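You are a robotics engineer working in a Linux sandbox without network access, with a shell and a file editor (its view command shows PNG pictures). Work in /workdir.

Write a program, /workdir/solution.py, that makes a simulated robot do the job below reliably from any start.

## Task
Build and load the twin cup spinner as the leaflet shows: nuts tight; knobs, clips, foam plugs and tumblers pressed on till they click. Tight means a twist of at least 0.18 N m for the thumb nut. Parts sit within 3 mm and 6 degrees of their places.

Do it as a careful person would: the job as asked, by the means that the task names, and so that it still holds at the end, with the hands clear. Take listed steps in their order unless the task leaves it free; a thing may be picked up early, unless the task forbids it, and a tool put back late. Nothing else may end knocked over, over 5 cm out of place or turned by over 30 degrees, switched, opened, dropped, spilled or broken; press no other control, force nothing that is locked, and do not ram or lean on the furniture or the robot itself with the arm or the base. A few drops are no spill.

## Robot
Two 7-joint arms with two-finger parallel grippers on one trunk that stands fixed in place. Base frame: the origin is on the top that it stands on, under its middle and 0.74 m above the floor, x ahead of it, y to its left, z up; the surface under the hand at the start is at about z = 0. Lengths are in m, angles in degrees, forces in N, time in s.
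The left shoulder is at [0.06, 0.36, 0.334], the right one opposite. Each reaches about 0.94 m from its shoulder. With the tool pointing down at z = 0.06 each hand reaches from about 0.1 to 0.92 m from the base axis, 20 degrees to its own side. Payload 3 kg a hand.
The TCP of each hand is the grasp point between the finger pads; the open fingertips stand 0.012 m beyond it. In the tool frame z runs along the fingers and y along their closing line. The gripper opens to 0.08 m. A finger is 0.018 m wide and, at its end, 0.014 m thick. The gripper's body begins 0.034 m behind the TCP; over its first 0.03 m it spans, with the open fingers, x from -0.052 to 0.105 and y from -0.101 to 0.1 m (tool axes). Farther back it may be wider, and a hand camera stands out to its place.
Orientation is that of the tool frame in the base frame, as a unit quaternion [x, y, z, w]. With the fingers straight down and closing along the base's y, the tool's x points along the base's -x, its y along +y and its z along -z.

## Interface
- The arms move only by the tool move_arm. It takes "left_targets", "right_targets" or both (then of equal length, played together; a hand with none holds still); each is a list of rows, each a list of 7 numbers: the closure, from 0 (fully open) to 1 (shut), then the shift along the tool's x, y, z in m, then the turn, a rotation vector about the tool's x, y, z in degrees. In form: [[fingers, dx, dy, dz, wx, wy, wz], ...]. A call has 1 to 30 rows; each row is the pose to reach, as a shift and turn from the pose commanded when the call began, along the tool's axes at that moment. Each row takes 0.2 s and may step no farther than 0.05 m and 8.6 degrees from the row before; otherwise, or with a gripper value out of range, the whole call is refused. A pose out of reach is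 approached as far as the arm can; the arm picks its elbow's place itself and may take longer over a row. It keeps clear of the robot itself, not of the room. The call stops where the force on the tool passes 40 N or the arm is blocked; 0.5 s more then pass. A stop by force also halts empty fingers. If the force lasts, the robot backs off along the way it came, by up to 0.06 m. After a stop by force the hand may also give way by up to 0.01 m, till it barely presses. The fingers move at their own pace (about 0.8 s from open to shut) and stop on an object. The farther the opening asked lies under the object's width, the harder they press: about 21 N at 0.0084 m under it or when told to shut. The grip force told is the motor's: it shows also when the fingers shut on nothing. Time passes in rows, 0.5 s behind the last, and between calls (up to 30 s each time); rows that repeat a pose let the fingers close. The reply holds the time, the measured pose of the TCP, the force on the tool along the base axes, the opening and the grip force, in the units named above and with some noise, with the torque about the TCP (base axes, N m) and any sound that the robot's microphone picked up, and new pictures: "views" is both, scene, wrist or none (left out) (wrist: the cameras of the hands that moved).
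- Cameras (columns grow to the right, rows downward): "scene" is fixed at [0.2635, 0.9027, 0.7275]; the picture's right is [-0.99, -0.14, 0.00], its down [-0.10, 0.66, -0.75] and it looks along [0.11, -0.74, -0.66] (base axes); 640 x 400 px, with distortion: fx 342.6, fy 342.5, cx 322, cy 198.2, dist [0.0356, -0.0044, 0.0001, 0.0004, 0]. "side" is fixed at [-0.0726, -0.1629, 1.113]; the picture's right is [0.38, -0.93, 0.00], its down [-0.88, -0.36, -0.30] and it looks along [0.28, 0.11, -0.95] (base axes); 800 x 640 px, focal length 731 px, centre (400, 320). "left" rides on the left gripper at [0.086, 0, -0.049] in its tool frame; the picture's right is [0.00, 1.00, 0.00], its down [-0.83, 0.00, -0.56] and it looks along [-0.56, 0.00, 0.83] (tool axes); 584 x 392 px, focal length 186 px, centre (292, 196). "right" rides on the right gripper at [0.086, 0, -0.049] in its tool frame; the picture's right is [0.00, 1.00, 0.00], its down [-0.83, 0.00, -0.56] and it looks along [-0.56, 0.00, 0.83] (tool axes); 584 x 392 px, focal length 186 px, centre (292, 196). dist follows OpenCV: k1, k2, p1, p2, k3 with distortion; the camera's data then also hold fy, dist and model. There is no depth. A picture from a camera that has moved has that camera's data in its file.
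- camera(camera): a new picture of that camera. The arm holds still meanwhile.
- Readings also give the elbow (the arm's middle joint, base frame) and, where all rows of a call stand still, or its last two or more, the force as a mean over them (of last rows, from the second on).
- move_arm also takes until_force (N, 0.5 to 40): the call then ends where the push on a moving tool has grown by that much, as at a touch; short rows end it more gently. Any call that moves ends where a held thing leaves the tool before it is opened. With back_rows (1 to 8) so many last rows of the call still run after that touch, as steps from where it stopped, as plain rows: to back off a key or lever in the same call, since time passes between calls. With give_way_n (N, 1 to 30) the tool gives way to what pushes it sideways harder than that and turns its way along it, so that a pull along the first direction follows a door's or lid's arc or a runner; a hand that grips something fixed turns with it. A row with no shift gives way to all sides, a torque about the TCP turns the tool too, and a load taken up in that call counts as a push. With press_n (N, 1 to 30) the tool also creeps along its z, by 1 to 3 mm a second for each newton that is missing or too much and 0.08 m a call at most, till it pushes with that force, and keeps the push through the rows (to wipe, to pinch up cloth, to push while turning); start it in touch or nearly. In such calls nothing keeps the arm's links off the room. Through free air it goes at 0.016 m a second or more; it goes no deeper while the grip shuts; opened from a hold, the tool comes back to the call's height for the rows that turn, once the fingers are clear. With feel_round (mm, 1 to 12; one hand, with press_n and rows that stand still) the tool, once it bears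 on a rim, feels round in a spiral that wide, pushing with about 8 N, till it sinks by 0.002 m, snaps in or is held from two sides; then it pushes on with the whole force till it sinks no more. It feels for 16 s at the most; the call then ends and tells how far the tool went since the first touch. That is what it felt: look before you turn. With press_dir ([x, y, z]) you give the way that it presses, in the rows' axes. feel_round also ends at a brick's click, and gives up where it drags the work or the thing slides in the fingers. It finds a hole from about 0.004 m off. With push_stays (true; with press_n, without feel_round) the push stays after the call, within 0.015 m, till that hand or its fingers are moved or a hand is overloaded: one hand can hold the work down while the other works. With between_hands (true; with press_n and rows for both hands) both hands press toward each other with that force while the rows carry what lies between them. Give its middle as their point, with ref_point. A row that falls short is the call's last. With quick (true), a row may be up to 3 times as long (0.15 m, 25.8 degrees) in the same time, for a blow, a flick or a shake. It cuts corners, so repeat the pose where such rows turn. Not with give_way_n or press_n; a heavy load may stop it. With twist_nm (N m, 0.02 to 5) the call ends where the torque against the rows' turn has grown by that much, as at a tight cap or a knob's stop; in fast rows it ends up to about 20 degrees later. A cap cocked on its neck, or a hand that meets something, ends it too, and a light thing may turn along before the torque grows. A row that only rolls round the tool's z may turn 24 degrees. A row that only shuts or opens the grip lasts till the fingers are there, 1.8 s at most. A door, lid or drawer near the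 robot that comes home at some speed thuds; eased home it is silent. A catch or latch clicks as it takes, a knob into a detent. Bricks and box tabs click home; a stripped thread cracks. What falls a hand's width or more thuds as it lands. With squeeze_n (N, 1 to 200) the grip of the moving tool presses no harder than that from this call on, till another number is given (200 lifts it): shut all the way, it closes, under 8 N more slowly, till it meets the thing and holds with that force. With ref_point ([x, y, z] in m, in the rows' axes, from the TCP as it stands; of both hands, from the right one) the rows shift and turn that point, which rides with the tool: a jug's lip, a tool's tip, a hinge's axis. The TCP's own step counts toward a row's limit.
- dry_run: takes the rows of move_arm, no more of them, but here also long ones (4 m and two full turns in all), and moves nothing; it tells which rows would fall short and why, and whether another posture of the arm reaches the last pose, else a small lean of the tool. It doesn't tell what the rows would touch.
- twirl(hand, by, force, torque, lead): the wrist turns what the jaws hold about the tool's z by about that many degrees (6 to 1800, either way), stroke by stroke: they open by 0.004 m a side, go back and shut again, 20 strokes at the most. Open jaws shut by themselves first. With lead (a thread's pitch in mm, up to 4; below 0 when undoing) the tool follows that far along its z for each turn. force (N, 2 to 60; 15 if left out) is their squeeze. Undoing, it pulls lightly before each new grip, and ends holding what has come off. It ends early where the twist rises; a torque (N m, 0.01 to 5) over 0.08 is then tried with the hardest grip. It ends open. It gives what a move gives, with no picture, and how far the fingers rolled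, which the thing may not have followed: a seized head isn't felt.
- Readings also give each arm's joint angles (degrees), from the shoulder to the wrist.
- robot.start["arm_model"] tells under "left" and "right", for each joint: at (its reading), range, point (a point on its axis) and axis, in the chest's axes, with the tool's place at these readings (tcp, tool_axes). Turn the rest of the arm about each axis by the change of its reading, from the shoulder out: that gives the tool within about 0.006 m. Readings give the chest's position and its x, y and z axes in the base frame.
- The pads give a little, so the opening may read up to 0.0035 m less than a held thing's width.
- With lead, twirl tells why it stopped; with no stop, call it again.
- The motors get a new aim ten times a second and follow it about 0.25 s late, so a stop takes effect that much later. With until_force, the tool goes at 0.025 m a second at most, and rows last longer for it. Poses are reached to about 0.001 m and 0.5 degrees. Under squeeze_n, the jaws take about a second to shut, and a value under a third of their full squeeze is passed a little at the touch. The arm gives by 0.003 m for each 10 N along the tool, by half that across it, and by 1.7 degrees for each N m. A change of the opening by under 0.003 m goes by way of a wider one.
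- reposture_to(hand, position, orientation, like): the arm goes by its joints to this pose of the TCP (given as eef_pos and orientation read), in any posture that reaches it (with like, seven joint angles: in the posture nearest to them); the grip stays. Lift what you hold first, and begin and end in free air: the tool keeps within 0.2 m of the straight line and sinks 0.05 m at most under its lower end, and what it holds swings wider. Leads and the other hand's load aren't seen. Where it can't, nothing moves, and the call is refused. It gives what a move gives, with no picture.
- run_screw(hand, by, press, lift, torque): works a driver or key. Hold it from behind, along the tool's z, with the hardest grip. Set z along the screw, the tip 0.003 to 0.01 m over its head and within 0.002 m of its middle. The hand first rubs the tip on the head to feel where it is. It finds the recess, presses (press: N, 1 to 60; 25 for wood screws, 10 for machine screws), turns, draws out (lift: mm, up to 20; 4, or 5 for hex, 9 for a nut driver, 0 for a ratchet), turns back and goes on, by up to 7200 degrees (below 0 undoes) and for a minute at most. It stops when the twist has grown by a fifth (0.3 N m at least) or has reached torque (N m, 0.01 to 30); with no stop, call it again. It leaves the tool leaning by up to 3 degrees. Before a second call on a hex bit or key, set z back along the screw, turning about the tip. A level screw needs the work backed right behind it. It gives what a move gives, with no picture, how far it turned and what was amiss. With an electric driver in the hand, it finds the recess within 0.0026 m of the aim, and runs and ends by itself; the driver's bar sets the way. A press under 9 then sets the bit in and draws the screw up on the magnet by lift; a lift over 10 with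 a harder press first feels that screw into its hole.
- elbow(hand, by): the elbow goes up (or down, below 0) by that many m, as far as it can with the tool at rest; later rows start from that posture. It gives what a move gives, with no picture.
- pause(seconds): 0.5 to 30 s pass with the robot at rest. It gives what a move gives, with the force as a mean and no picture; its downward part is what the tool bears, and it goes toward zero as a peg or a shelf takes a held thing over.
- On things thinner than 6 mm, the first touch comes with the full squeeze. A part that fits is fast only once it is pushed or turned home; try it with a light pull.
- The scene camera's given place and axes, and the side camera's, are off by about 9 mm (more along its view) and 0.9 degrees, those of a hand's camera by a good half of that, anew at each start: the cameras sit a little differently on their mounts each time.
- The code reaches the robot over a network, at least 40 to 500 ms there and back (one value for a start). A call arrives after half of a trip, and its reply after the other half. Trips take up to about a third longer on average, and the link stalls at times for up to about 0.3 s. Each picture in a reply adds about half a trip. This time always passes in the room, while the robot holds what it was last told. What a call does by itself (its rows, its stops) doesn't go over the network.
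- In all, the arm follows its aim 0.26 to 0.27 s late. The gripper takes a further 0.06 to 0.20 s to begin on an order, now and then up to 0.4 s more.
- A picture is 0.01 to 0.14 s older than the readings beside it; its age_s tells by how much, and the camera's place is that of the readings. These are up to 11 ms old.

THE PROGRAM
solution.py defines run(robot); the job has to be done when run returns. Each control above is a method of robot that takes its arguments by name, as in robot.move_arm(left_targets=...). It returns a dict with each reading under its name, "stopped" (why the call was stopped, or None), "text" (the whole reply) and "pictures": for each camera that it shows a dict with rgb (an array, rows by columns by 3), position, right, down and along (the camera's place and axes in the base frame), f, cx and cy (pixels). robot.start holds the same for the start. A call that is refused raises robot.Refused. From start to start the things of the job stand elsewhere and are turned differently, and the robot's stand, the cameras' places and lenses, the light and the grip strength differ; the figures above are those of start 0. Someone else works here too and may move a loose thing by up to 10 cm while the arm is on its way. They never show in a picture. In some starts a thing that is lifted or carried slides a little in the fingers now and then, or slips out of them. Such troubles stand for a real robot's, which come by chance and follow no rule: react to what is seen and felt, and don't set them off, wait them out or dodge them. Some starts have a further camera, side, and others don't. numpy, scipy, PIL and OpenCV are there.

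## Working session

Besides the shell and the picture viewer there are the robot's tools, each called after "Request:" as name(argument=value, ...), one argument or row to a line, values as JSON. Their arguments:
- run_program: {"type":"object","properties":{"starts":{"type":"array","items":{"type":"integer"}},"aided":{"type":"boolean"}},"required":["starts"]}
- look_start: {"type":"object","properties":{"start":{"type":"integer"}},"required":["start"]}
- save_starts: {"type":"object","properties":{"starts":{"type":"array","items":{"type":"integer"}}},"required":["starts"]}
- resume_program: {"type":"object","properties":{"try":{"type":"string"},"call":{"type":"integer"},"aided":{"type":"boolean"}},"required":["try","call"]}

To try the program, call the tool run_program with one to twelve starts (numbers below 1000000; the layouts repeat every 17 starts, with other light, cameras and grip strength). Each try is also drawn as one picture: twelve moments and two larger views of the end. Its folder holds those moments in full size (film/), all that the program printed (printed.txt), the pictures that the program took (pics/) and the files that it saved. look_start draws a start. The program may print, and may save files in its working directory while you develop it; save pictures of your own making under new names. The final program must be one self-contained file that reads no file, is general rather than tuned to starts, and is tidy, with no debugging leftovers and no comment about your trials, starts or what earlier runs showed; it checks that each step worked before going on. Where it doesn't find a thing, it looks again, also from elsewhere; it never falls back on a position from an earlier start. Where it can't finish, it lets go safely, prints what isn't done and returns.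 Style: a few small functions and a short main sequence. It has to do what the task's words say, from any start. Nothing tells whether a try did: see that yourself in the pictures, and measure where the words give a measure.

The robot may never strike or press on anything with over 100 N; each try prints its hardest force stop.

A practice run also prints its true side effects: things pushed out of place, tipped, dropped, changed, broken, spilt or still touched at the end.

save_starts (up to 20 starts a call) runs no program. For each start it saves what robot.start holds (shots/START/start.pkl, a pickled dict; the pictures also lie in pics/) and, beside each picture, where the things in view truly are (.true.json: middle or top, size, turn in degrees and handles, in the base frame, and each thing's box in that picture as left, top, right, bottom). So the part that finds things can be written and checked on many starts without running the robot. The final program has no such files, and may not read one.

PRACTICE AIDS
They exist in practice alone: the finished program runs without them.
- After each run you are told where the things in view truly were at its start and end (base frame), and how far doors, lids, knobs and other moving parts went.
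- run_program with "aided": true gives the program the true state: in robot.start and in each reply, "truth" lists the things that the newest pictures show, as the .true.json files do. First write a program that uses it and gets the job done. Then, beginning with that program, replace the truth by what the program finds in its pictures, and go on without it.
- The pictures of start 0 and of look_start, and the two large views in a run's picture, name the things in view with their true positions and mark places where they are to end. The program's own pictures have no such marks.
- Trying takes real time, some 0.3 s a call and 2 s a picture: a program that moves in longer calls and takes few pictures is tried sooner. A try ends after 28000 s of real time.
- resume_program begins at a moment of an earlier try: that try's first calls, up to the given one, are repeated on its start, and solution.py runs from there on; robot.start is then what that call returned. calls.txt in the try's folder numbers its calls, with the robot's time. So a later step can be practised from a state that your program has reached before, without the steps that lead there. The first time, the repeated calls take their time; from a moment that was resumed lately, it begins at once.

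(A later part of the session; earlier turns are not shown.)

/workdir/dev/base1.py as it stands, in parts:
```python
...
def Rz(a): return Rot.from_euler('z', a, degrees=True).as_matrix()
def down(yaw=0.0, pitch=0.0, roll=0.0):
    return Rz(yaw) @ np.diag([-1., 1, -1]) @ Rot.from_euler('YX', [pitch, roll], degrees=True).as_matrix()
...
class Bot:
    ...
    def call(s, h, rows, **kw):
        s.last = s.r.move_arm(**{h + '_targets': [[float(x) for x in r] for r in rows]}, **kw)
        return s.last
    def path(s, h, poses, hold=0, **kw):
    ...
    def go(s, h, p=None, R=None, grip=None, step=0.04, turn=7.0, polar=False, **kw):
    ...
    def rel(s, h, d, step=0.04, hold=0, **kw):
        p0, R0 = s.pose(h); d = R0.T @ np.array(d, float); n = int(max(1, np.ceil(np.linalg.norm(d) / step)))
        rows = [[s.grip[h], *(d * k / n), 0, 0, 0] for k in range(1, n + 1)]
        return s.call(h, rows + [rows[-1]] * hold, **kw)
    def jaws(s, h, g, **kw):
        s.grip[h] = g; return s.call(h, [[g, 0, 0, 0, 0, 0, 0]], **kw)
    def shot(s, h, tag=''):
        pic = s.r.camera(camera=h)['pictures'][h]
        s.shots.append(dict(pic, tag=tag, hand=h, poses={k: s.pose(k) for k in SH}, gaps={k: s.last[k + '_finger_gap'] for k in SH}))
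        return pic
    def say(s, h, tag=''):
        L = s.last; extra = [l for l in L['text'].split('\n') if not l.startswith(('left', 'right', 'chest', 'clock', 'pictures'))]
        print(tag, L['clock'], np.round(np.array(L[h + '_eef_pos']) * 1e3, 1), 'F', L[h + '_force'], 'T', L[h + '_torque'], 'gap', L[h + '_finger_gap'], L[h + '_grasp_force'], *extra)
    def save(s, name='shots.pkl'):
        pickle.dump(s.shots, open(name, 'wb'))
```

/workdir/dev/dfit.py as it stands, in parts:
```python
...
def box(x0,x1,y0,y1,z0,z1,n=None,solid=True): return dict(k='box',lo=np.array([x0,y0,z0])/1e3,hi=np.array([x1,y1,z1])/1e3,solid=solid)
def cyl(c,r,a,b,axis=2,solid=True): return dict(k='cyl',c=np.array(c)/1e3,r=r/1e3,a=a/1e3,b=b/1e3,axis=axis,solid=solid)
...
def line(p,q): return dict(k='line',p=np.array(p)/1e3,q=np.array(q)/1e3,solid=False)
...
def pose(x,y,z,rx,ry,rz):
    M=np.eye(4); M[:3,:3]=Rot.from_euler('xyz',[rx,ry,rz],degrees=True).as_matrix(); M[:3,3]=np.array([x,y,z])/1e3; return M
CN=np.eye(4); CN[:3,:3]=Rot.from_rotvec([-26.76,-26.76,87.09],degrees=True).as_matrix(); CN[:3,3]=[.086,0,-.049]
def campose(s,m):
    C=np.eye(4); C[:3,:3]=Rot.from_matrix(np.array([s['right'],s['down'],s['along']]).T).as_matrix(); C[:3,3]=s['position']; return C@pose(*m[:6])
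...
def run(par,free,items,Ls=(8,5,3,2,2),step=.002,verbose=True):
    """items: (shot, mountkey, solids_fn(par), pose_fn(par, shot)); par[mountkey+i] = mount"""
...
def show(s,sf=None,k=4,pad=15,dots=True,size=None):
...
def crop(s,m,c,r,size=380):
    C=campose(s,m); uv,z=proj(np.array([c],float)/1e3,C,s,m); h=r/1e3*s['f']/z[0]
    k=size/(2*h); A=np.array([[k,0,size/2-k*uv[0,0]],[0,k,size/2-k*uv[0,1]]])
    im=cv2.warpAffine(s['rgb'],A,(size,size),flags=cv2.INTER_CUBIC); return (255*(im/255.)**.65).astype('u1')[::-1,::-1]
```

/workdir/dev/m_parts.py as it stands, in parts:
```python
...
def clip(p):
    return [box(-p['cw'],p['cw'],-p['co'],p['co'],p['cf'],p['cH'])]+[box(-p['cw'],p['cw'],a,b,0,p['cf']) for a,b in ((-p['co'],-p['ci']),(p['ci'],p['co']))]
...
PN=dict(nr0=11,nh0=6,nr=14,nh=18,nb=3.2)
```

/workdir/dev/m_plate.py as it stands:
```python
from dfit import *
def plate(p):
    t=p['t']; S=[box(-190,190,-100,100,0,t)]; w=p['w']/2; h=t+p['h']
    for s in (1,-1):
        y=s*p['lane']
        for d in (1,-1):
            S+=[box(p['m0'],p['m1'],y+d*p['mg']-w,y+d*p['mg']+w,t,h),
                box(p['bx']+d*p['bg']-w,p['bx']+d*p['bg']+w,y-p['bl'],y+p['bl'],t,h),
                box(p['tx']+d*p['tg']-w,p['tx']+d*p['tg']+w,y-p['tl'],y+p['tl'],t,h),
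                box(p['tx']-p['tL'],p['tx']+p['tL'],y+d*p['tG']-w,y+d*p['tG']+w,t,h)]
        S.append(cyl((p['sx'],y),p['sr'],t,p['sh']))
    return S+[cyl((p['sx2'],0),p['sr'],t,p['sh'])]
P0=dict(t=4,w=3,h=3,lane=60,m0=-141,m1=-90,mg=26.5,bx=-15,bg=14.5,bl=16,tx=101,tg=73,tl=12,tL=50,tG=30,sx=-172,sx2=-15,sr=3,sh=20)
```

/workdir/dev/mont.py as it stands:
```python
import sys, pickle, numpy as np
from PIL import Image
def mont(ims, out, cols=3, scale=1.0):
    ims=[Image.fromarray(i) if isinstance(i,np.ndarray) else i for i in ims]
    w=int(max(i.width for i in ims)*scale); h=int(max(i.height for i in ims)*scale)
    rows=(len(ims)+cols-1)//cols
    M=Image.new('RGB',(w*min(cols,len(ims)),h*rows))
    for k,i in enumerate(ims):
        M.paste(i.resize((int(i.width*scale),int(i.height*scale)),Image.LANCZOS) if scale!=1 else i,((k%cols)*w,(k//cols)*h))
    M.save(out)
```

View /workdir/v/leaf.png

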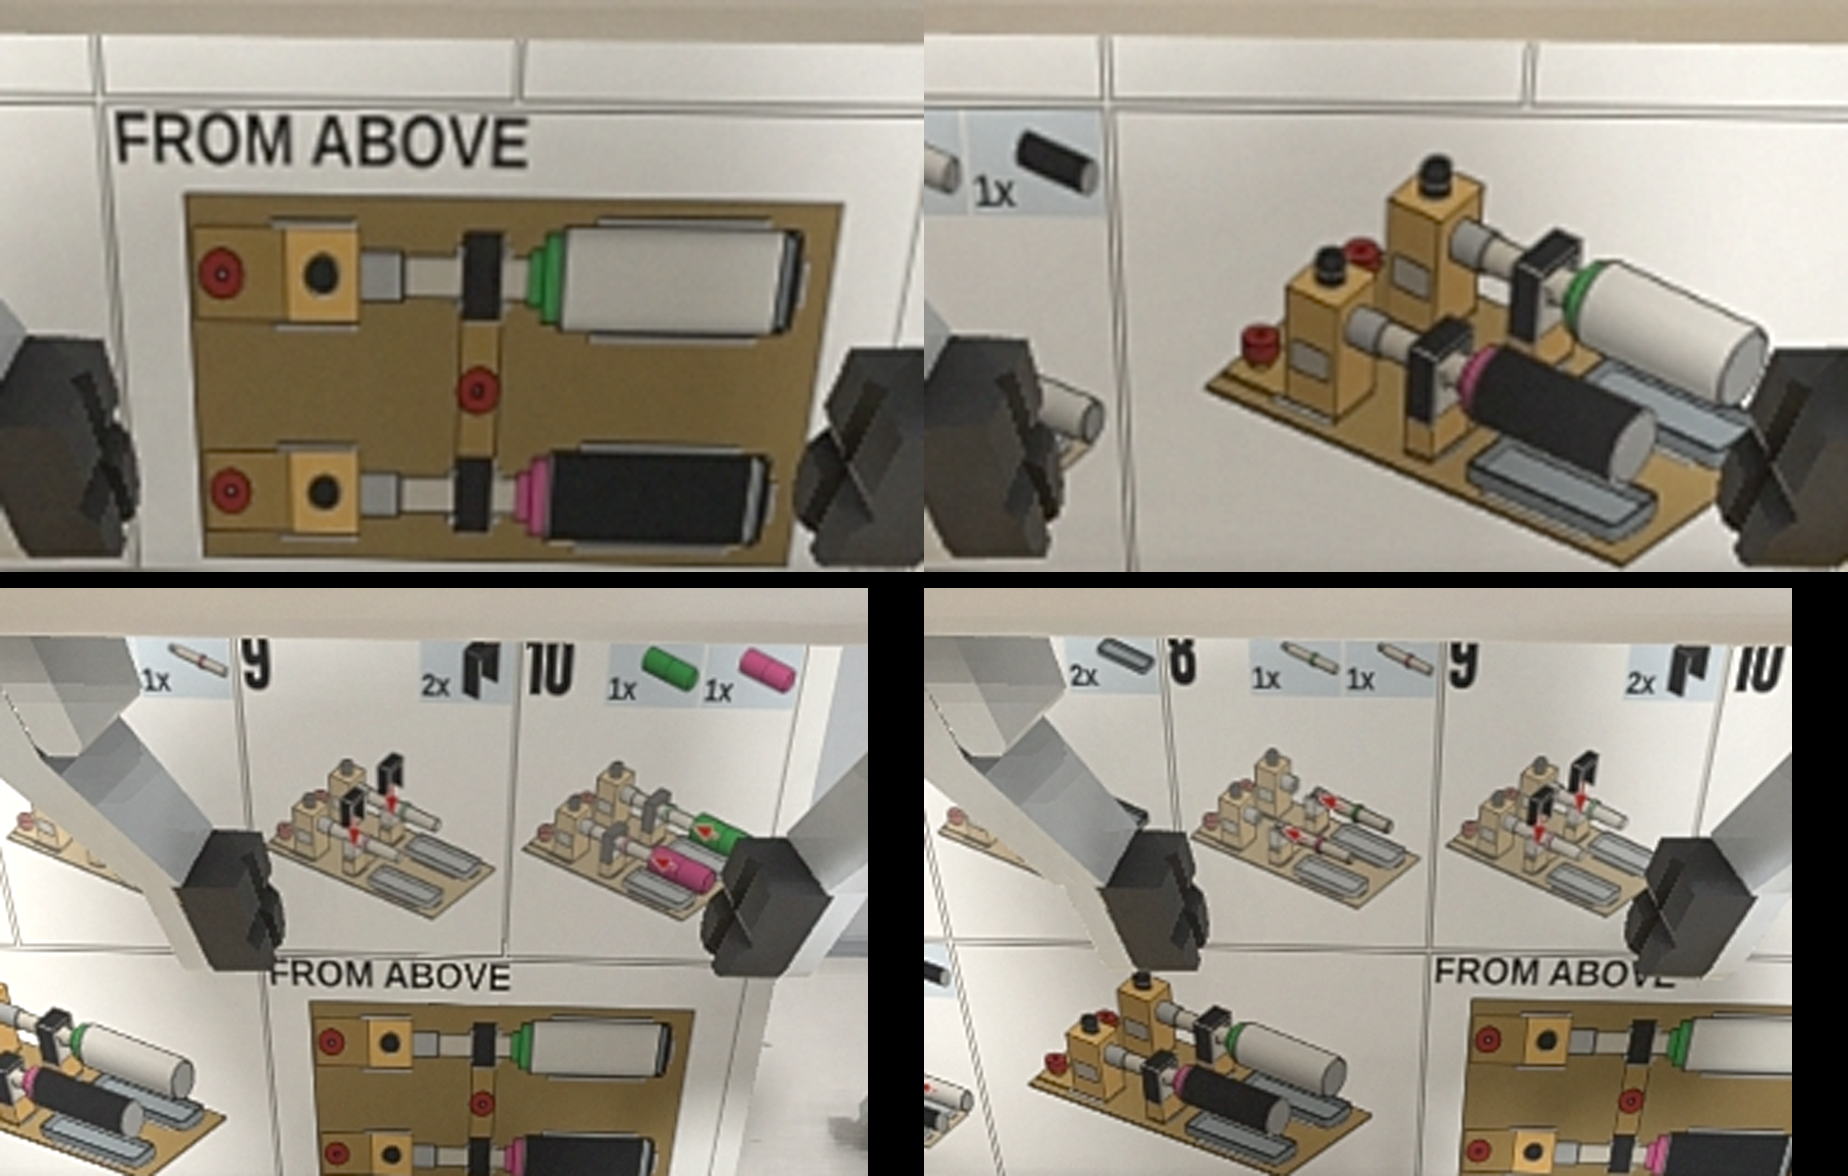

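```bash
cd /workdir; cat > /tmp/a.py <<'E'
import sys; sys.path.insert(0,'dev')
import pickle, numpy as np, cv2
im=cv2.imread('v/leaf.png')
src=np.float32([[185,195],[845,204],[786,565],[203,555]])
k=4
dst=np.float32([[20,20],[400,20],[400,220],[20,220]])*k
H=cv2.getPerspectiveTransform(src,dst)
o=cv2.warpPerspective(im,H,(420*k,240*k),flags=cv2.INTER_CUBIC)
for x in range(-190,191,10):
    X=(x+210)*k
    cv2.line(o,(X,120*k-10),(X,120*k+10),(255,255,255),1)
    cv2.line(o,(X,60*k-5),(X,60*k+5),(255,255,0),1)
    if x%20==0: cv2.putText(o,str(x),(X-15,120*k+30),0,.45,(255,255,255),1)
cv2.imwrite('v/above.png',o)
E
python3 /tmp/a.py; python3 - <<'E'
import pickle, json
p=pickle.load(open('/workdir/dev/par3.pkl','rb')); print({k:round(v,2) for k,v in p.items()})
t=json.load(open('/workdir/shots/3/pics/000_side.true.json'))
for x in (t if isinstance(t,list) else t['things']): print(x)
E
```

```text
{'t': np.float64(5.64), 'w': np.float64(3.65), 'h': np.float64(2.68), 'lane': np.float64(60.07), 'm0': np.float64(-139.9), 'm1': np.float64(-90.41), 'mg': np.float64(26.51), 'bx': np.float64(-15.06), 'bg': np.float64(14.54), 'bl': np.float64(15.8), 'tx': np.float64(100.04), 'tg': np.float64(73.05), 'tl': np.float64(11.81), 'tL': np.float64(49.39), 'tG': np.float64(30.0), 'sx': np.float64(-170.4), 'sx2': np.float64(-15.55), 'sr': np.float64(2.31), 'sh': np.float64(19.04), 'x': np.float64(371.8), 'y': np.float64(-202.78), 'z': np.float64(0.68), 'a': np.float64(-98.14), 'L0': np.float64(7.25), 'L1': np.float64(2.23), 'L2': np.float64(2.03), 'L3': np.float64(-0.02), 'L4': np.float64(-0.08), 'L5': np.float64(-0.65)}
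{'name': 'spinner base plate', 'centre': [0.371, -0.203, 0.01], 'size': [0.38, 0.2, 0.02], 'yaw': -98.0, 'tilt': 0, 'foot_top_z': [0.0, 0.02], 'box': [239, 184, 450, 331]}
{'name': 'support bridge', 'centre': [0.277, 0.191, 0.021], 'size': [0.024, 0.166, 0.042], 'yaw': -91.0, 'tilt': 0, 'foot_top_z': [0.0, 0.042], 'box': [112, 238, 149, 332]}
{'name': 'spinner motor', 'centre': [0.185, 0.054, 0.048], 'size': [0.124, 0.048, 0.096], 'yaw': -109.0, 'tilt': 0, 'foot_top_z': [0.0, 0.096], 'box': [163, 318, 226, 364]}
{'name': 'bearing saddle', 'centre': [0.45, 0.175, 0.015], 'size': [0.024, 0.036, 0.03], 'yaw': -90.0, 'tilt': 0, 'foot_top_z': [0.0, 0.03], 'box': [144, 182, 165, 208]}
{'name': 'drip tray', 'centre': [0.262, -0.502, 0.008], 'size': [0.14, 0.054, 0.016], 'yaw': -96.0, 'tilt': 0, 'foot_top_z': [0.0, 0.016]}
{'name': 'pink collar arm', 'centre': [0.478, -0.553, 0.027], 'size': [0.03, 0.03, 0.17], 'yaw': 159.0, 'tilt': 90, 'foot_top_z': [0.011, 0.043], 'box': [506, 194, 575, 233]}
{'name': 'spinner motor', 'centre': [0.329, 0.082, 0.048], 'size': [0.124, 0.048, 0.096], 'yaw': -91.0, 'tilt': 0, 'foot_top_z': [0.0, 0.096], 'box': [161, 239, 224, 280]}
{'name': 'bearing saddle', 'centre': [0.56, 0.145, 0.015], 'size': [0.024, 0.036, 0.03], 'yaw': -79.0, 'tilt': 0, 'foot_top_z': [0.0, 0.03], 'box': [172, 140, 190, 155]}
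{'name': 'drip tray', 'centre': [0.356, -0.533, 0.008], 'size': [0.14, 0.054, 0.016], 'yaw': -94.0, 'tilt': 0, 'foot_top_z': [0.0, 0.016]}
{'name': 'green collar arm', 'centre': [0.532, -0.573, 0.027], 'size': [0.03, 0.03, 0.17], 'yaw': -21.0, 'tilt': 90, 'foot_top_z': [0.011, 0.043]}
{'name': 'speed knob', 'centre': [0.422, 0.027, 0.009], 'size': [0.022, 0.022, 0.018], 'yaw': -87.0, 'tilt': 0, 'foot_top_z': [0.0, 0.018], 'box': [227, 211, 240, 225]}
{'name': 'keeper clip', 'centre': [0.478, 0.044, 0.027], 'size': [0.024, 0.046, 0.053], 'yaw': -84.0, 'tilt': 0, 'foot_top_z': [0.0, 0.053], 'box': [215, 168, 236, 202]}
{'name': 'pink foam plug', 'centre': [0.208, -0.621, 0.064], 'size': [0.046, 0.046, 0.128], 'yaw': -111.0, 'tilt': 0, 'foot_top_z': [0.0, 0.128], 'box': [572, 344, 611, 380]}
{'name': 'black skinny tumbler', 'centre': [0.318, -0.725, 0.065], 'size': [0.054, 0.053, 0.13], 'yaw': -101.0, 'tilt': 0, 'foot_top_z': [0.0, 0.13], 'box': [622, 281, 680, 327]}
{'name': 'speed knob', 'centre': [0.413, 0.068, 0.009], 'size': [0.022, 0.022, 0.018], 'yaw': -106.0, 'tilt': 0, 'foot_top_z': [0.0, 0.018], 'box': [204, 214, 218, 228]}
{'name': 'keeper clip', 'centre': [0.475, 0.094, 0.027], 'size': [0.024, 0.046, 0.053], 'yaw': -84.0, 'tilt': 0, 'foot_top_z': [0.0, 0.053], 'box': [187, 167, 210, 201]}
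```

View /workdir/v/above.png

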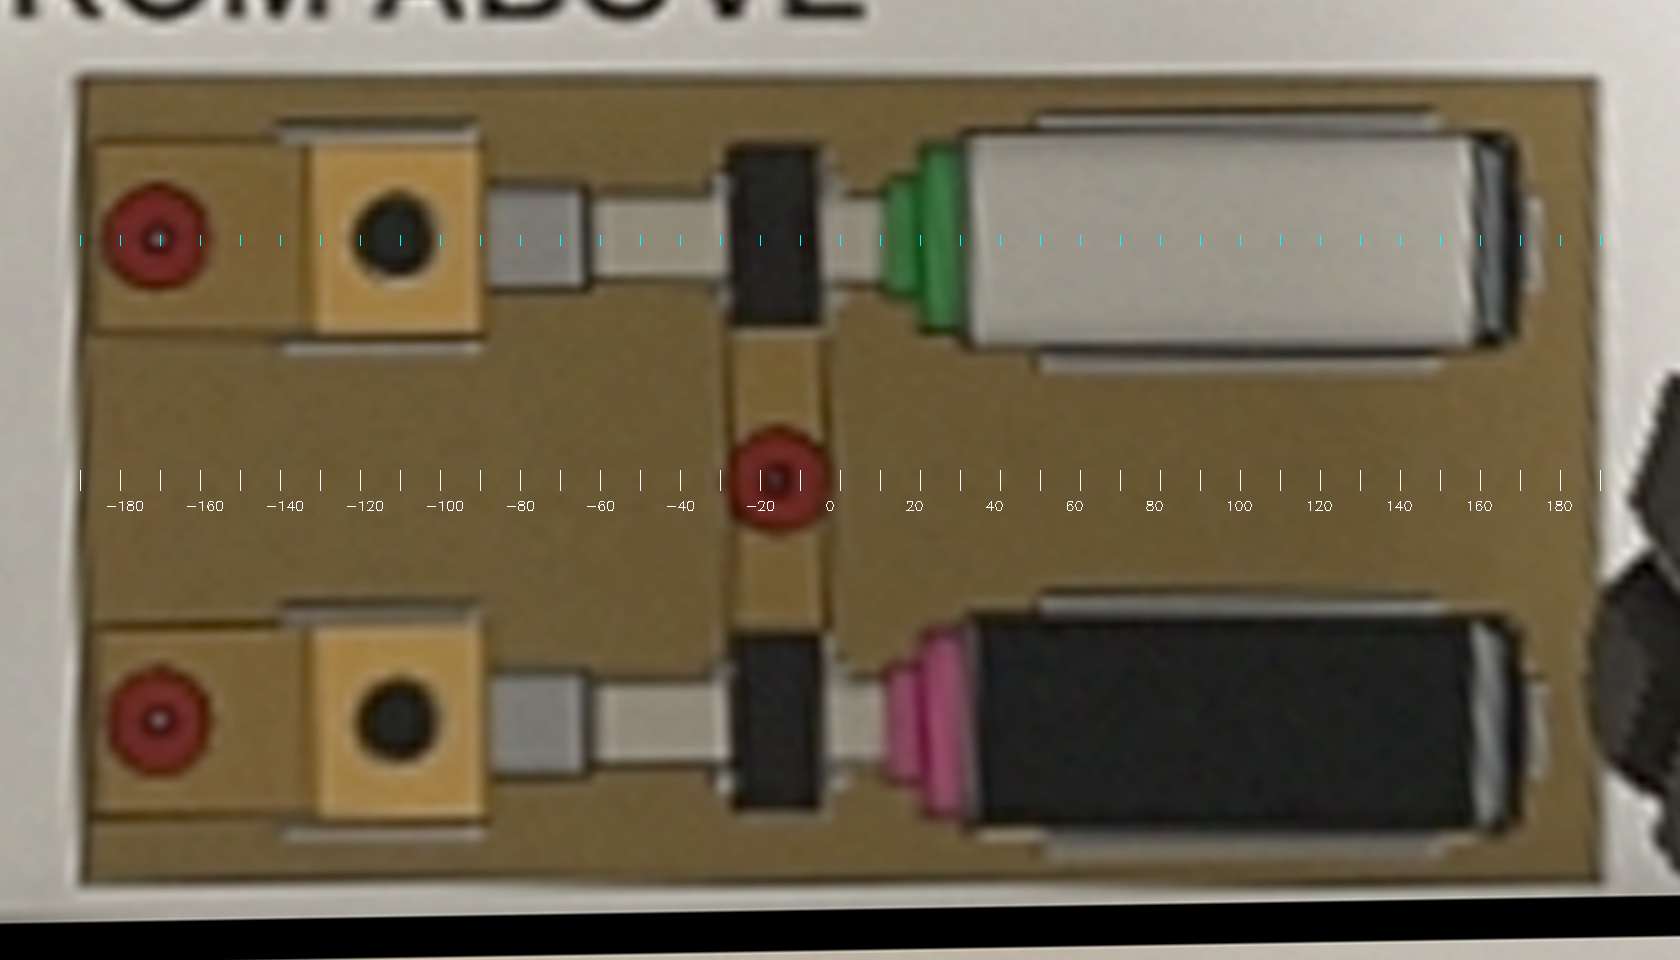

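```bash
cd /workdir; cat >> dev/m_parts.py <<'E'
def arm(p):
    z=p['rz']; q=p['rq']
    return [box(-85,p['r0'],-q,q,z-q,z+q),cyl((0,z),p['rr'],p['r0'],p['r1'],0),cyl((0,z),p['rc'],p['c0'],p['c1'],0)]
PA=dict(rz=27,rq=6,r0=-65,r1=85,rr=10.5,rc=15,c0=9,c1=17)
def tray(p):
    h=p['th']; a,b=p['ta'],p['tb']; w=p['tw']
    return [box(-a,a,-b,b,h,h,solid=False),box(-a+w,a-w,-b+w,b-w,h,h,solid=False)]
PT=dict(th=16,ta=70,tb=27,tw=3)
def plug(p): return [cyl((0,0),p['pr'],0,p['ph'])]
def tumb(p): return [cyl((0,0),p['ur'],0,p['uh'])]
PP=dict(pr=23,ph=128,ur=27,uh=130)
E
cat > /tmp/a.py <<'E'
import sys; sys.path.insert(0,'dev')
import pickle, numpy as np, cv2
from dfit import *
from m_plate import *
from m_parts import *
from mont import mont
S=pickle.load(open('runs/009_start3/shots.pkl','rb'))
for s in S:
    p,R=s['poses'][s['hand']]; off=np.array(s['position'])-(p+R@CN[:3,3]); s['position']=p+R@CN[:3,3]
print(off)
par=dict(P0,t=6,w=4,h=3,m0=-140,tx=100,sx=-170,sr=2.5,x=371.2,y=-202.8,z=0,a=-98.14)
pf=lambda p,s:pose(p['x'],p['y'],p['z'],0,0,p['a'])
it=[(s,'R',plate,pf) for s in S[12:19]]
par=run(par,['R%d'%i for i in range(6)],it,Ls=(10,8,5,3,2,2))
par=run(par,['R%d'%i for i in range(6)]+['x','y','a'],it,Ls=(3,2,2))
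par.update(PA,**PT,**PP)
par.update(a1x=478,a1y=-553,a1a=-111,a2x=532,a2y=-573,a2a=-111,t1x=356,t1y=-533,t1a=-94,t2x=262,t2y=-502,t2a=-96,p1x=208,p1y=-621,p2x=285,p2y=-652,u1x=318,u1y=-725,u2x=470,u2y=-725)
P=lambda n:(lambda p,s:pose(p[n+'x'],p[n+'y'],0,0,0,p.get(n+'a',0)))
it=[(s,'R',arm,P('a1')) for s in S[19:24]]
par=run(par,['a1x','a1y','a1a','rz','rq','r0','r1','rr','rc','c0','c1'],it,Ls=(6,4,3,2,2))
ims=[show(s,arm,size=560) for s in S[19:24]]
it=[(s,'R',arm,P('a2')) for s in S[19:24]]
par=run(par,['a2x','a2y','a2a'],it,Ls=(6,4,3,2,2))
it=[(s,'R',tray,P('t1')) for s in S[22:27]]
par=run(par,['t1x','t1y','t1a','th','ta','tb','tw'],it,Ls=(4,3,2,2))
ims+=[show(s,tray,size=560) for s in S[23:27]]
mont(ims,'v/f.png',3)
pickle.dump(par,open('dev/par3r.pkl','wb'))
E
python3 /tmp/a.py
```

```text
[-0.0003911  -0.00038208  0.00060144]
n 9697 med 0.347 R0=-0.73 R1=-3.02 R2=-4.81 R3=-0.15 R4=-0.11 R5=0.01
n 9708 med 0.346 R0=-0.66 R1=-3.09 R2=-4.84 R3=-0.15 R4=-0.05 R5=-0.20 x=371.05 y=-202.68 a=-97.93
n 1049 med 0.226 a1x=477.32 a1y=-554.37 a1a=-110.48 rz=26.27 rq=6.22 r0=-64.27 r1=81.79 rr=10.97 rc=15.05 c0=9.12 c1=17.20
n 1083 med 0.267 a2x=531.88 a2y=-574.76 a2a=-110.48
n 1264 med 0.358 t1x=355.23 t1y=-533.40 t1a=-93.59 th=15.28 ta=69.03 tb=26.67 tw=2.33
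```

View /workdir/v/f.png

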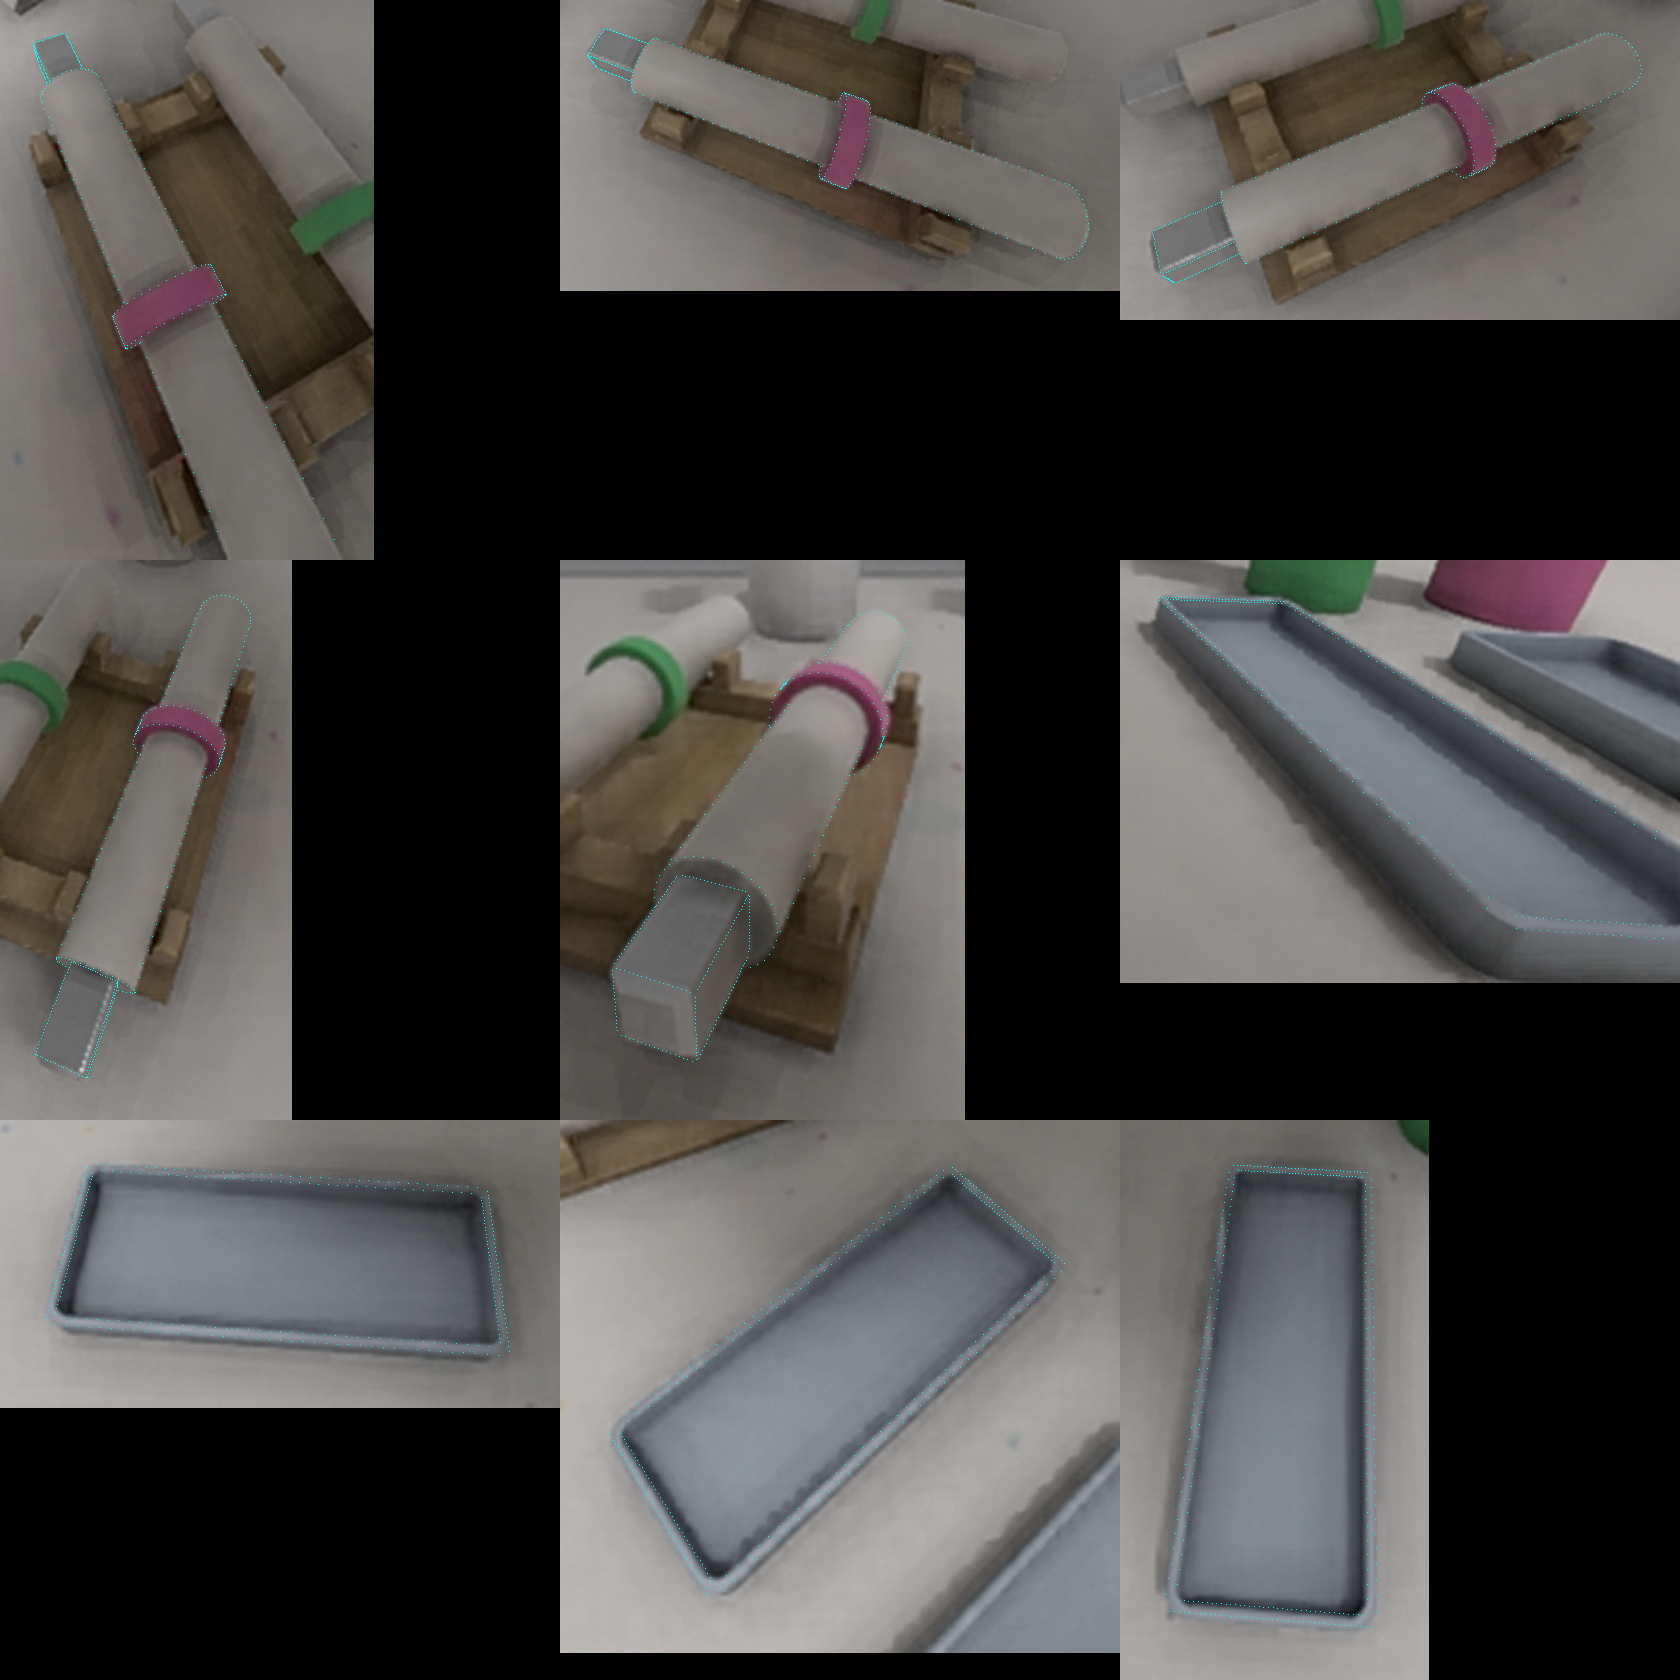

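```bash
cd /workdir; cat > /tmp/a.py <<'E'
import sys; sys.path.insert(0,'dev')
import pickle, numpy as np, cv2
from dfit import *
from m_plate import *
from m_parts import *
from mont import mont
S=pickle.load(open('runs/004_start3/shots.pkl','rb'))
print([s['tag'] for s in S])
mL=[7.25,2.15,2.5,-.03,-.08,-.65]
for i,s in enumerate(S):
    im=s['rgb'].astype(float); m=((im[...,0]>2.2*im[...,1])&(im[...,0]>2.2*im[...,2])&(im[...,0]>40)).astype('u1')
    n,l,st,c=cv2.connectedComponentsWithStats(m)
    C=campose(s,mL); out=[]
    for k in range(1,n):
        if st[k,4]>60:
            d=C[:3,:3]@np.r_[(c[k]-[s['cx']-.5,s['cy']-.5])/s['f'],1]; p=C[:3,3]+d*(.012-C[2,3])/d[2]; out.append((*(p[:2]*1e3).round(),st[k,4]))
    print(i,s['tag'],np.array(out).tolist())
E
python3 /tmp/a.py
```

```text
['plate', 'plate', 'plate', 'plate', 'plate', 'plate', 'plate', 'plate', 'plate', 'plate', 'plate', 'plate', 'plate', 'plate', 'motor', 'motor', 'motor', 'motor', 'motor', 'motor', 'bridge', 'bridge', 'bridge', 'bridge', 'bridge', 'bridge', 'small', 'small', 'small', 'small', 'small', 'small']
0 plate [[386.0, 147.0, 464.0]]
1 plate []
2 plate []
3 plate [[221.0, 269.0, 210.0], [293.0, 272.0, 172.0]]
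4 plate [[294.0, 261.0, 163.0], [385.0, 148.0, 252.0]]
5 plate [[385.0, 132.0, 378.0]]
6 plate [[551.0, -308.0, 101.0]]
7 plate []
8 plate []
9 plate []
10 plate []
11 plate []
12 plate []
13 plate [[591.0, -147.0, 106.0], [585.0, -146.0, 74.0], [608.0, -366.0, 80.0]]
14 motor [[389.0, 147.0, 303.0], [293.0, 270.0, 163.0], [222.0, 268.0, 153.0]]
15 motor [[222.0, 267.0, 536.0], [391.0, 157.0, 107.0], [293.0, 271.0, 315.0], [142.0, 1172.0, 66.0]]
16 motor [[293.0, 269.0, 1628.0], [387.0, 146.0, 428.0]]
17 motor [[387.0, 146.0, 948.0]]
18 motor [[387.0, 142.0, 1480.0]]
19 motor []
20 bridge [[386.0, 145.0, 2132.0], [221.0, 267.0, 374.0], [293.0, 271.0, 350.0]]
21 bridge [[386.0, 145.0, 982.0], [220.0, 267.0, 507.0], [295.0, 274.0, 296.0]]
22 bridge [[386.0, 145.0, 1007.0], [221.0, 266.0, 519.0], [294.0, 272.0, 365.0]]
23 bridge [[386.0, 145.0, 1004.0], [221.0, 266.0, 522.0], [294.0, 272.0, 363.0]]
24 bridge [[386.0, 145.0, 1011.0], [221.0, 266.0, 520.0], [293.0, 271.0, 382.0]]
25 bridge [[292.0, 271.0, 2390.0], [387.0, 145.0, 2022.0], [220.0, 267.0, 1102.0]]
26 small [[385.0, 146.0, 640.0], [220.0, 268.0, 376.0], [292.0, 271.0, 337.0]]
27 small [[384.0, 147.0, 728.0], [219.0, 268.0, 662.0], [291.0, 271.0, 507.0]]
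28 small [[385.0, 147.0, 729.0], [219.0, 268.0, 677.0], [291.0, 271.0, 509.0]]
29 small [[385.0, 147.0, 742.0], [219.0, 268.0, 680.0], [291.0, 271.0, 508.0]]
30 small [[385.0, 147.0, 736.0], [219.0, 268.0, 678.0], [291.0, 271.0, 507.0]]
31 small [[294.0, 267.0, 906.0], [384.0, 147.0, 600.0], [223.0, 264.0, 574.0]]
```

```bash
cd /workdir; cat > /tmp/a.py <<'E'
import sys; sys.path.insert(0,'dev')
import pickle, numpy as np, cv2
from dfit import *
from m_plate import *
from m_parts import *
from mont import mont
S=pickle.load(open('runs/004_start3/shots.pkl','rb'))
par=pickle.load(open('dev/par3.pkl','rb')); par.update(PN,nr=13,nr0=9)
mL=[7.25,2.15,2.5,-.03,-.08,-.65]
par.update({'L%d'%i:v for i,v in enumerate(mL)})
par.update(n1x=386,n1y=145,n2x=293,n2y=271,n3x=221,n3y=267)
P=lambda n:(lambda p,s:pose(p[n+'x'],p[n+'y'],0.6,0,0,p.get(n+'a',0)))
it=[(S[i],'L',nut,P('n1')) for i in (17,18,20,21,25,27)]+[(S[i],'L',nut,P('n2')) for i in (16,27,31)]
par=run(par,['n1x','n1y','n2x','n2y']+list(PN),it,Ls=(4,3,2,2))
ims=[show(s,nut,size=400) for s,*_ in it if s is not S[27]][:8]
ims+=[crop(S[25],mL,(293,271,10),25,400),crop(S[20],mL,(386,145,10),25,400),crop(S[18],mL,(386,145,10),25,400),crop(S[16],mL,(293,271,10),25,400),crop(S[31],mL,(293,271,10),25,400)]
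it=[(S[i],'L',nut,P('n3')) for i in (15,21,25,27)]
par=run(par,['n3x','n3y'],it,Ls=(4,3,2,2))
mont(ims,'v/f.png',4)
S=pickle.load(open('runs/009_start3/shots.pkl','rb'))
for s in S:
    p,R=s['poses'][s['hand']]; s['position']=p+R@CN[:3,3]
par=pickle.load(open('dev/par3r.pkl','rb'))
P=lambda n:(lambda p,s:pose(p[n+'x'],p[n+'y'],0.,0,0,p.get(n+'a',0)))
mR=[par['R%d'%i] for i in range(6)]
def back(s,u,v,z):
    C=campose(s,mR); d=C[:3,:3]@np.r_[(np.array([583-u,391-v])-[s['cx']-.5,s['cy']-.5])/s['f'],1]; return (C[:3,3]+d*(z-C[2,3])/d[2])*1e3
s=S[28]; print(back(s,310,1424-1176,.128),back(s,410,1452-1176,.128),back(s,274,1340-1176,.13),back(s,132,1338-1176,.13))
for n,(u,v) in dict(p2=(310,248),p1=(410,276),u1=(274,164),u2=(132,162)).items():
    par[n+'x'],par[n+'y']=back(s,u,v,.129)[:2]
it=[(s,'R',plug,P('p1')) for s in S[26:30]]+[(s,'R',plug,P('p2')) for s in S[25:31]]
par=run(par,['p1x','p1y','p2x','p2y','pr','ph'],it,Ls=(6,4,3,2,2))
it=[(s,'R',tumb,P('u1')) for s in S[26:31]]+[(s,'R',tumb,P('u2')) for s in S[23:31]]
par=run(par,['u1x','u1y','u2x','u2y','ur','uh'],it,Ls=(6,4,3,2,2))
E
python3 /tmp/a.py
```

```text
n 778 med 0.333 n1x=385.01 n1y=145.85 n2x=292.87 n2y=269.32 nr0=9.41 nh0=5.96 nr=12.80 nh=18.45 nb=3.30
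n 407 med 0.319 n3x=221.21 n3y=266.61
[ 285.77070651 -637.00667628  128.        ] [ 216.20596411 -617.23238095  128.        ] [ 318.08028478 -722.94941394  130.        ] [ 463.82666352 -725.07127716  130.        ]
n 1274 med 0.205 p1x=207.49 p1y=-621.74 p2x=285.32 p2y=-639.08 pr=23.06 ph=121.63
n 1638 med 0.282 u1x=318.79 u1y=-725.48 u2x=466.21 u2y=-727.64 ur=26.48 uh=128.61
```

View /workdir/v/f.png

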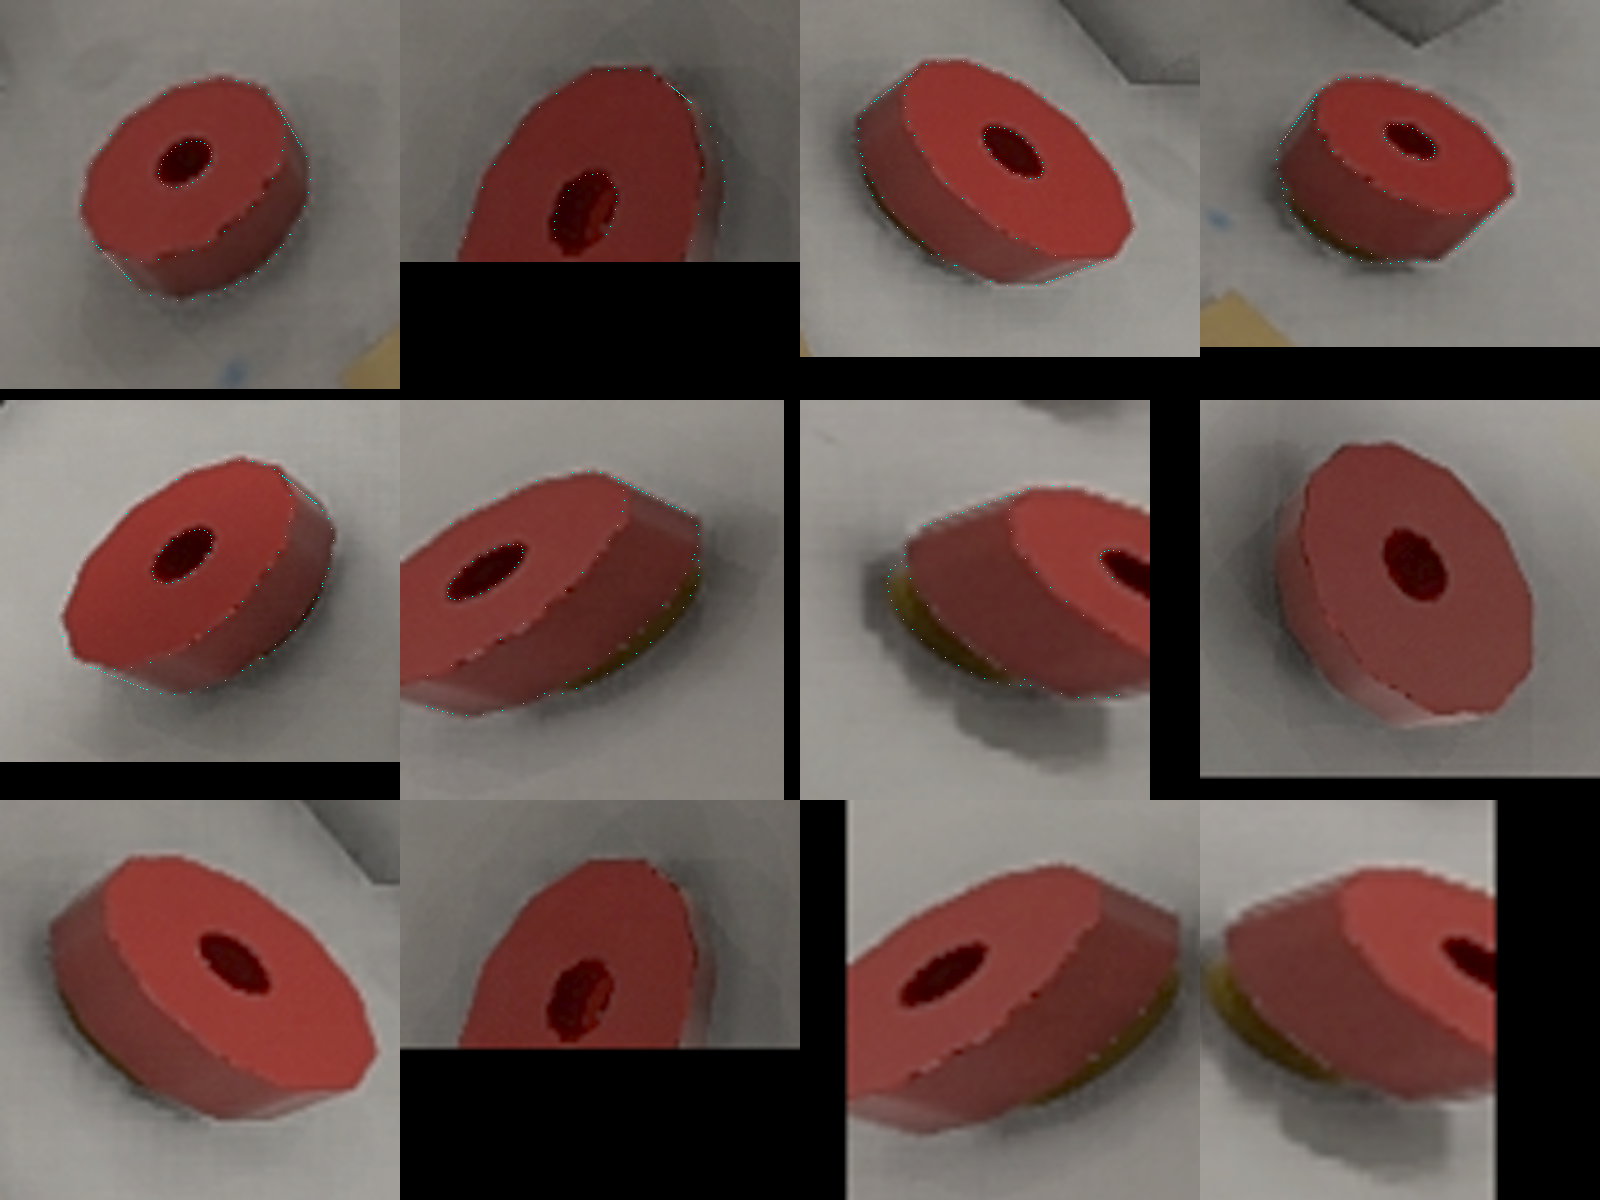

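```bash
cd /workdir
cat > dev/base2.py <<'E'

def P2(x, y, a): return np.array([x, y, 0.]) / 1e3, Rz(a), a
def at(F, x, y, z): return F[0] + F[1] @ np.array([x, y, z]) / 1e3
PL = P2(371.2, -202.8, -98.1)
def G(w): return float(np.clip(1 - w / 80., 0, 1))
def settle(b, h, p, R, axis=(0, 0, -1), tol=0.0004, n=8):
    axis = np.array(axis, float); b.go(h, p, R); s = 1
    for k in range(n):
        q, Q = b.pose(h); e = p - q; e -= axis * (e @ axis); a = np.degrees(Rot.from_matrix(Q.T @ R).magnitude())
        if np.linalg.norm(e) < tol and a < 0.5: break
        d = (p - q) @ axis
        b.go(h, q + e + axis * (0.0014 if d > 0 else -0.0014), R)
    print('   settle', k, (e * 1e3).round(2), round(a, 2))
def press(b, h, f, n=10, tag='press', **kw):
    b.call(h, [[b.grip[h], 0, 0, 0, 0, 0, 0]] * n, press_n=f, **kw); b.say(h, tag)
def move(b, h, p, R, z=0.2):
    q, Q = b.pose(h)
    if q[2] < z - .01: b.go(h, [q[0], q[1], z], Q)
    b.go(h, [p[0], p[1], z], R, polar=True)
def pick(b, h, p, R, open_w, z=0.2, up=0.03, **kw):
    b.grip[h] = G(open_w); move(b, h, p, R, z); b.go(h, p + [0, 0, up], R); b.go(h, p, R); settle(b, h, p, R)
    b.jaws(h, 1., **kw); b.say(h, 'grip'); return b.pose(h)
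def rel_pose(F, tcp):
    return F[1].T @ (tcp[0] - F[0]), F[1].T @ tcp[1]
def tell(b, *names):
    r = b.r.camera(camera='scene')
    for t in r.get('truth', []):
        if any(n in t['name'] for n in names): print('   ', t['name'], t['centre'], t['yaw'], t['tilt'], t['foot_top_z'])
E
cat dev/base1.py dev/base2.py > solution.py; cat >> solution.py <<'E'

def run(robot):
    b = Bot(robot); h = 'left'
    b.go('right', [0.3, -0.55, 0.3], down(0))
    for M, lane in ((P2(328.3, 81.9, -90.5), 60), (P2(185, 54, -109), -60)):
        tcp = pick(b, h, at(M, 14, 0, 70), down(M[2]), 65, up=0.045)
        d, Q = rel_pose(M, tcp)
        T = (at(PL, -124, lane, 6), PL[1]); p, R = T[0] + T[1] @ d, T[1] @ Q
        move(b, h, p, R); b.say(h, 'carry'); b.go(h, p + [0, 0, .025], R); settle(b, h, p + [0, 0, .018], R); b.shot(h, 'motor'); print('goal', p * 1e3)
        press(b, h, 5, 15); b.shot(h, 'motor'); press(b, h, 10, 5)
        b.jaws(h, G(65)); b.say(h, 'open'); b.rel(h, [0, 0, .06]); b.shot(h, 'motor'); tell(b, 'motor', 'plate')
    M = P2(276.6, 190.7, -90.56)
    tcp = pick(b, h, at(M, 0, 0, 15), down(M[2] + 90), 45, up=0.05)
    b.save()
E
```

```text
(no output)
```

```bash
cd /workdir; python3 - <<'E'
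import pickle, json
s=pickle.load(open('shots/3/start.pkl','rb'))
print(s.keys())
for h in ('left','right'):
    m=s['arm_model'][h]
    for k,v in m.items():
        if isinstance(v,list) and isinstance(v[0],dict):
            for j in v: print(j)
        else: print(k,v)
E
```

```text
dict_keys(['stopped', 'text', 'clock', 'left_eef_pos', 'left_orientation', 'left_force', 'left_torque', 'left_finger_gap', 'left_grasp_force', 'left_joint angles', 'left_elbow', 'right_eef_pos', 'right_orientation', 'right_force', 'right_torque', 'right_finger_gap', 'right_grasp_force', 'right_joint angles', 'right_elbow', 'chest position', 'chest axes', 'pictures', 'arm_model'])
at [14.2, 20.42, 36.51, 96.7, -13.01, 67.14, 54.11]
range [[-164.0, 164.0], [-99.0, 99.0], [-164.0, 164.0], [6.0, 174.0], [-164.0, 164.0], [-33.0, 179.0], [-209.0, 119.0]]
point [[0.06, 0.36, 0.0], [0.06, 0.36, 0.0], [0.1669, 0.333, 0.2962], [0.2151, 0.2701, 0.2731], [0.4561, -0.0309, 0.1983], [0.4561, -0.0309, 0.1983], [0.5077, -0.1022, 0.0913]]
axis [[0.0, 0.0, -1.0], [0.2453, 0.9694, 0.0], [-0.3382, 0.0856, -0.9372], [0.7378, 0.6424, -0.2076], [-0.5408, 0.7464, 0.3877], [0.8098, 0.5868, -0.0001], [-0.0003, 0.0007, 1.0]]
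slides [False, False, False, False, False, False, False]
tcp [0.5078, -0.1023, -0.0087]
tool_axes [[-1.0, -0.0006, -0.0003], [-0.0006, 1.0, -0.0007], [0.0003, -0.0007, -1.0]]
at [-25.5, -28.62, 0.38, 149.1, 0.21, 59.51, -25.29]
range [[-164.0, 164.0], [-99.0, 99.0], [-164.0, 164.0], [6.0, 174.0], [-164.0, 164.0], [-33.0, 179.0], [-209.0, 119.0]]
point [[0.06, -0.36, 0.0], [0.06, -0.36, 0.0], [-0.0766, -0.2949, 0.2774], [-0.011, -0.3255, 0.3169], [0.3262, -0.4844, 0.1932], [0.3262, -0.4844, 0.1932], [0.4058, -0.5219, 0.0862]]
axis [[0.0, 0.0, 1.0], [0.4305, 0.9026, 0.0], [-0.4323, 0.2062, 0.8779], [0.4252, 0.9051, -0.0032], [0.7793, -0.3678, -0.5074], [0.4269, 0.9043, 0.0], [0.0, 0.0, -1.0]]
slides [False, False, False, False, False, False, False]
tcp [0.4058, -0.5219, -0.0138]
tool_axes [[-1.0, -0.0003, 0.0], [-0.0003, 1.0, 0.0], [0.0, 0.0, -1.0]]
```

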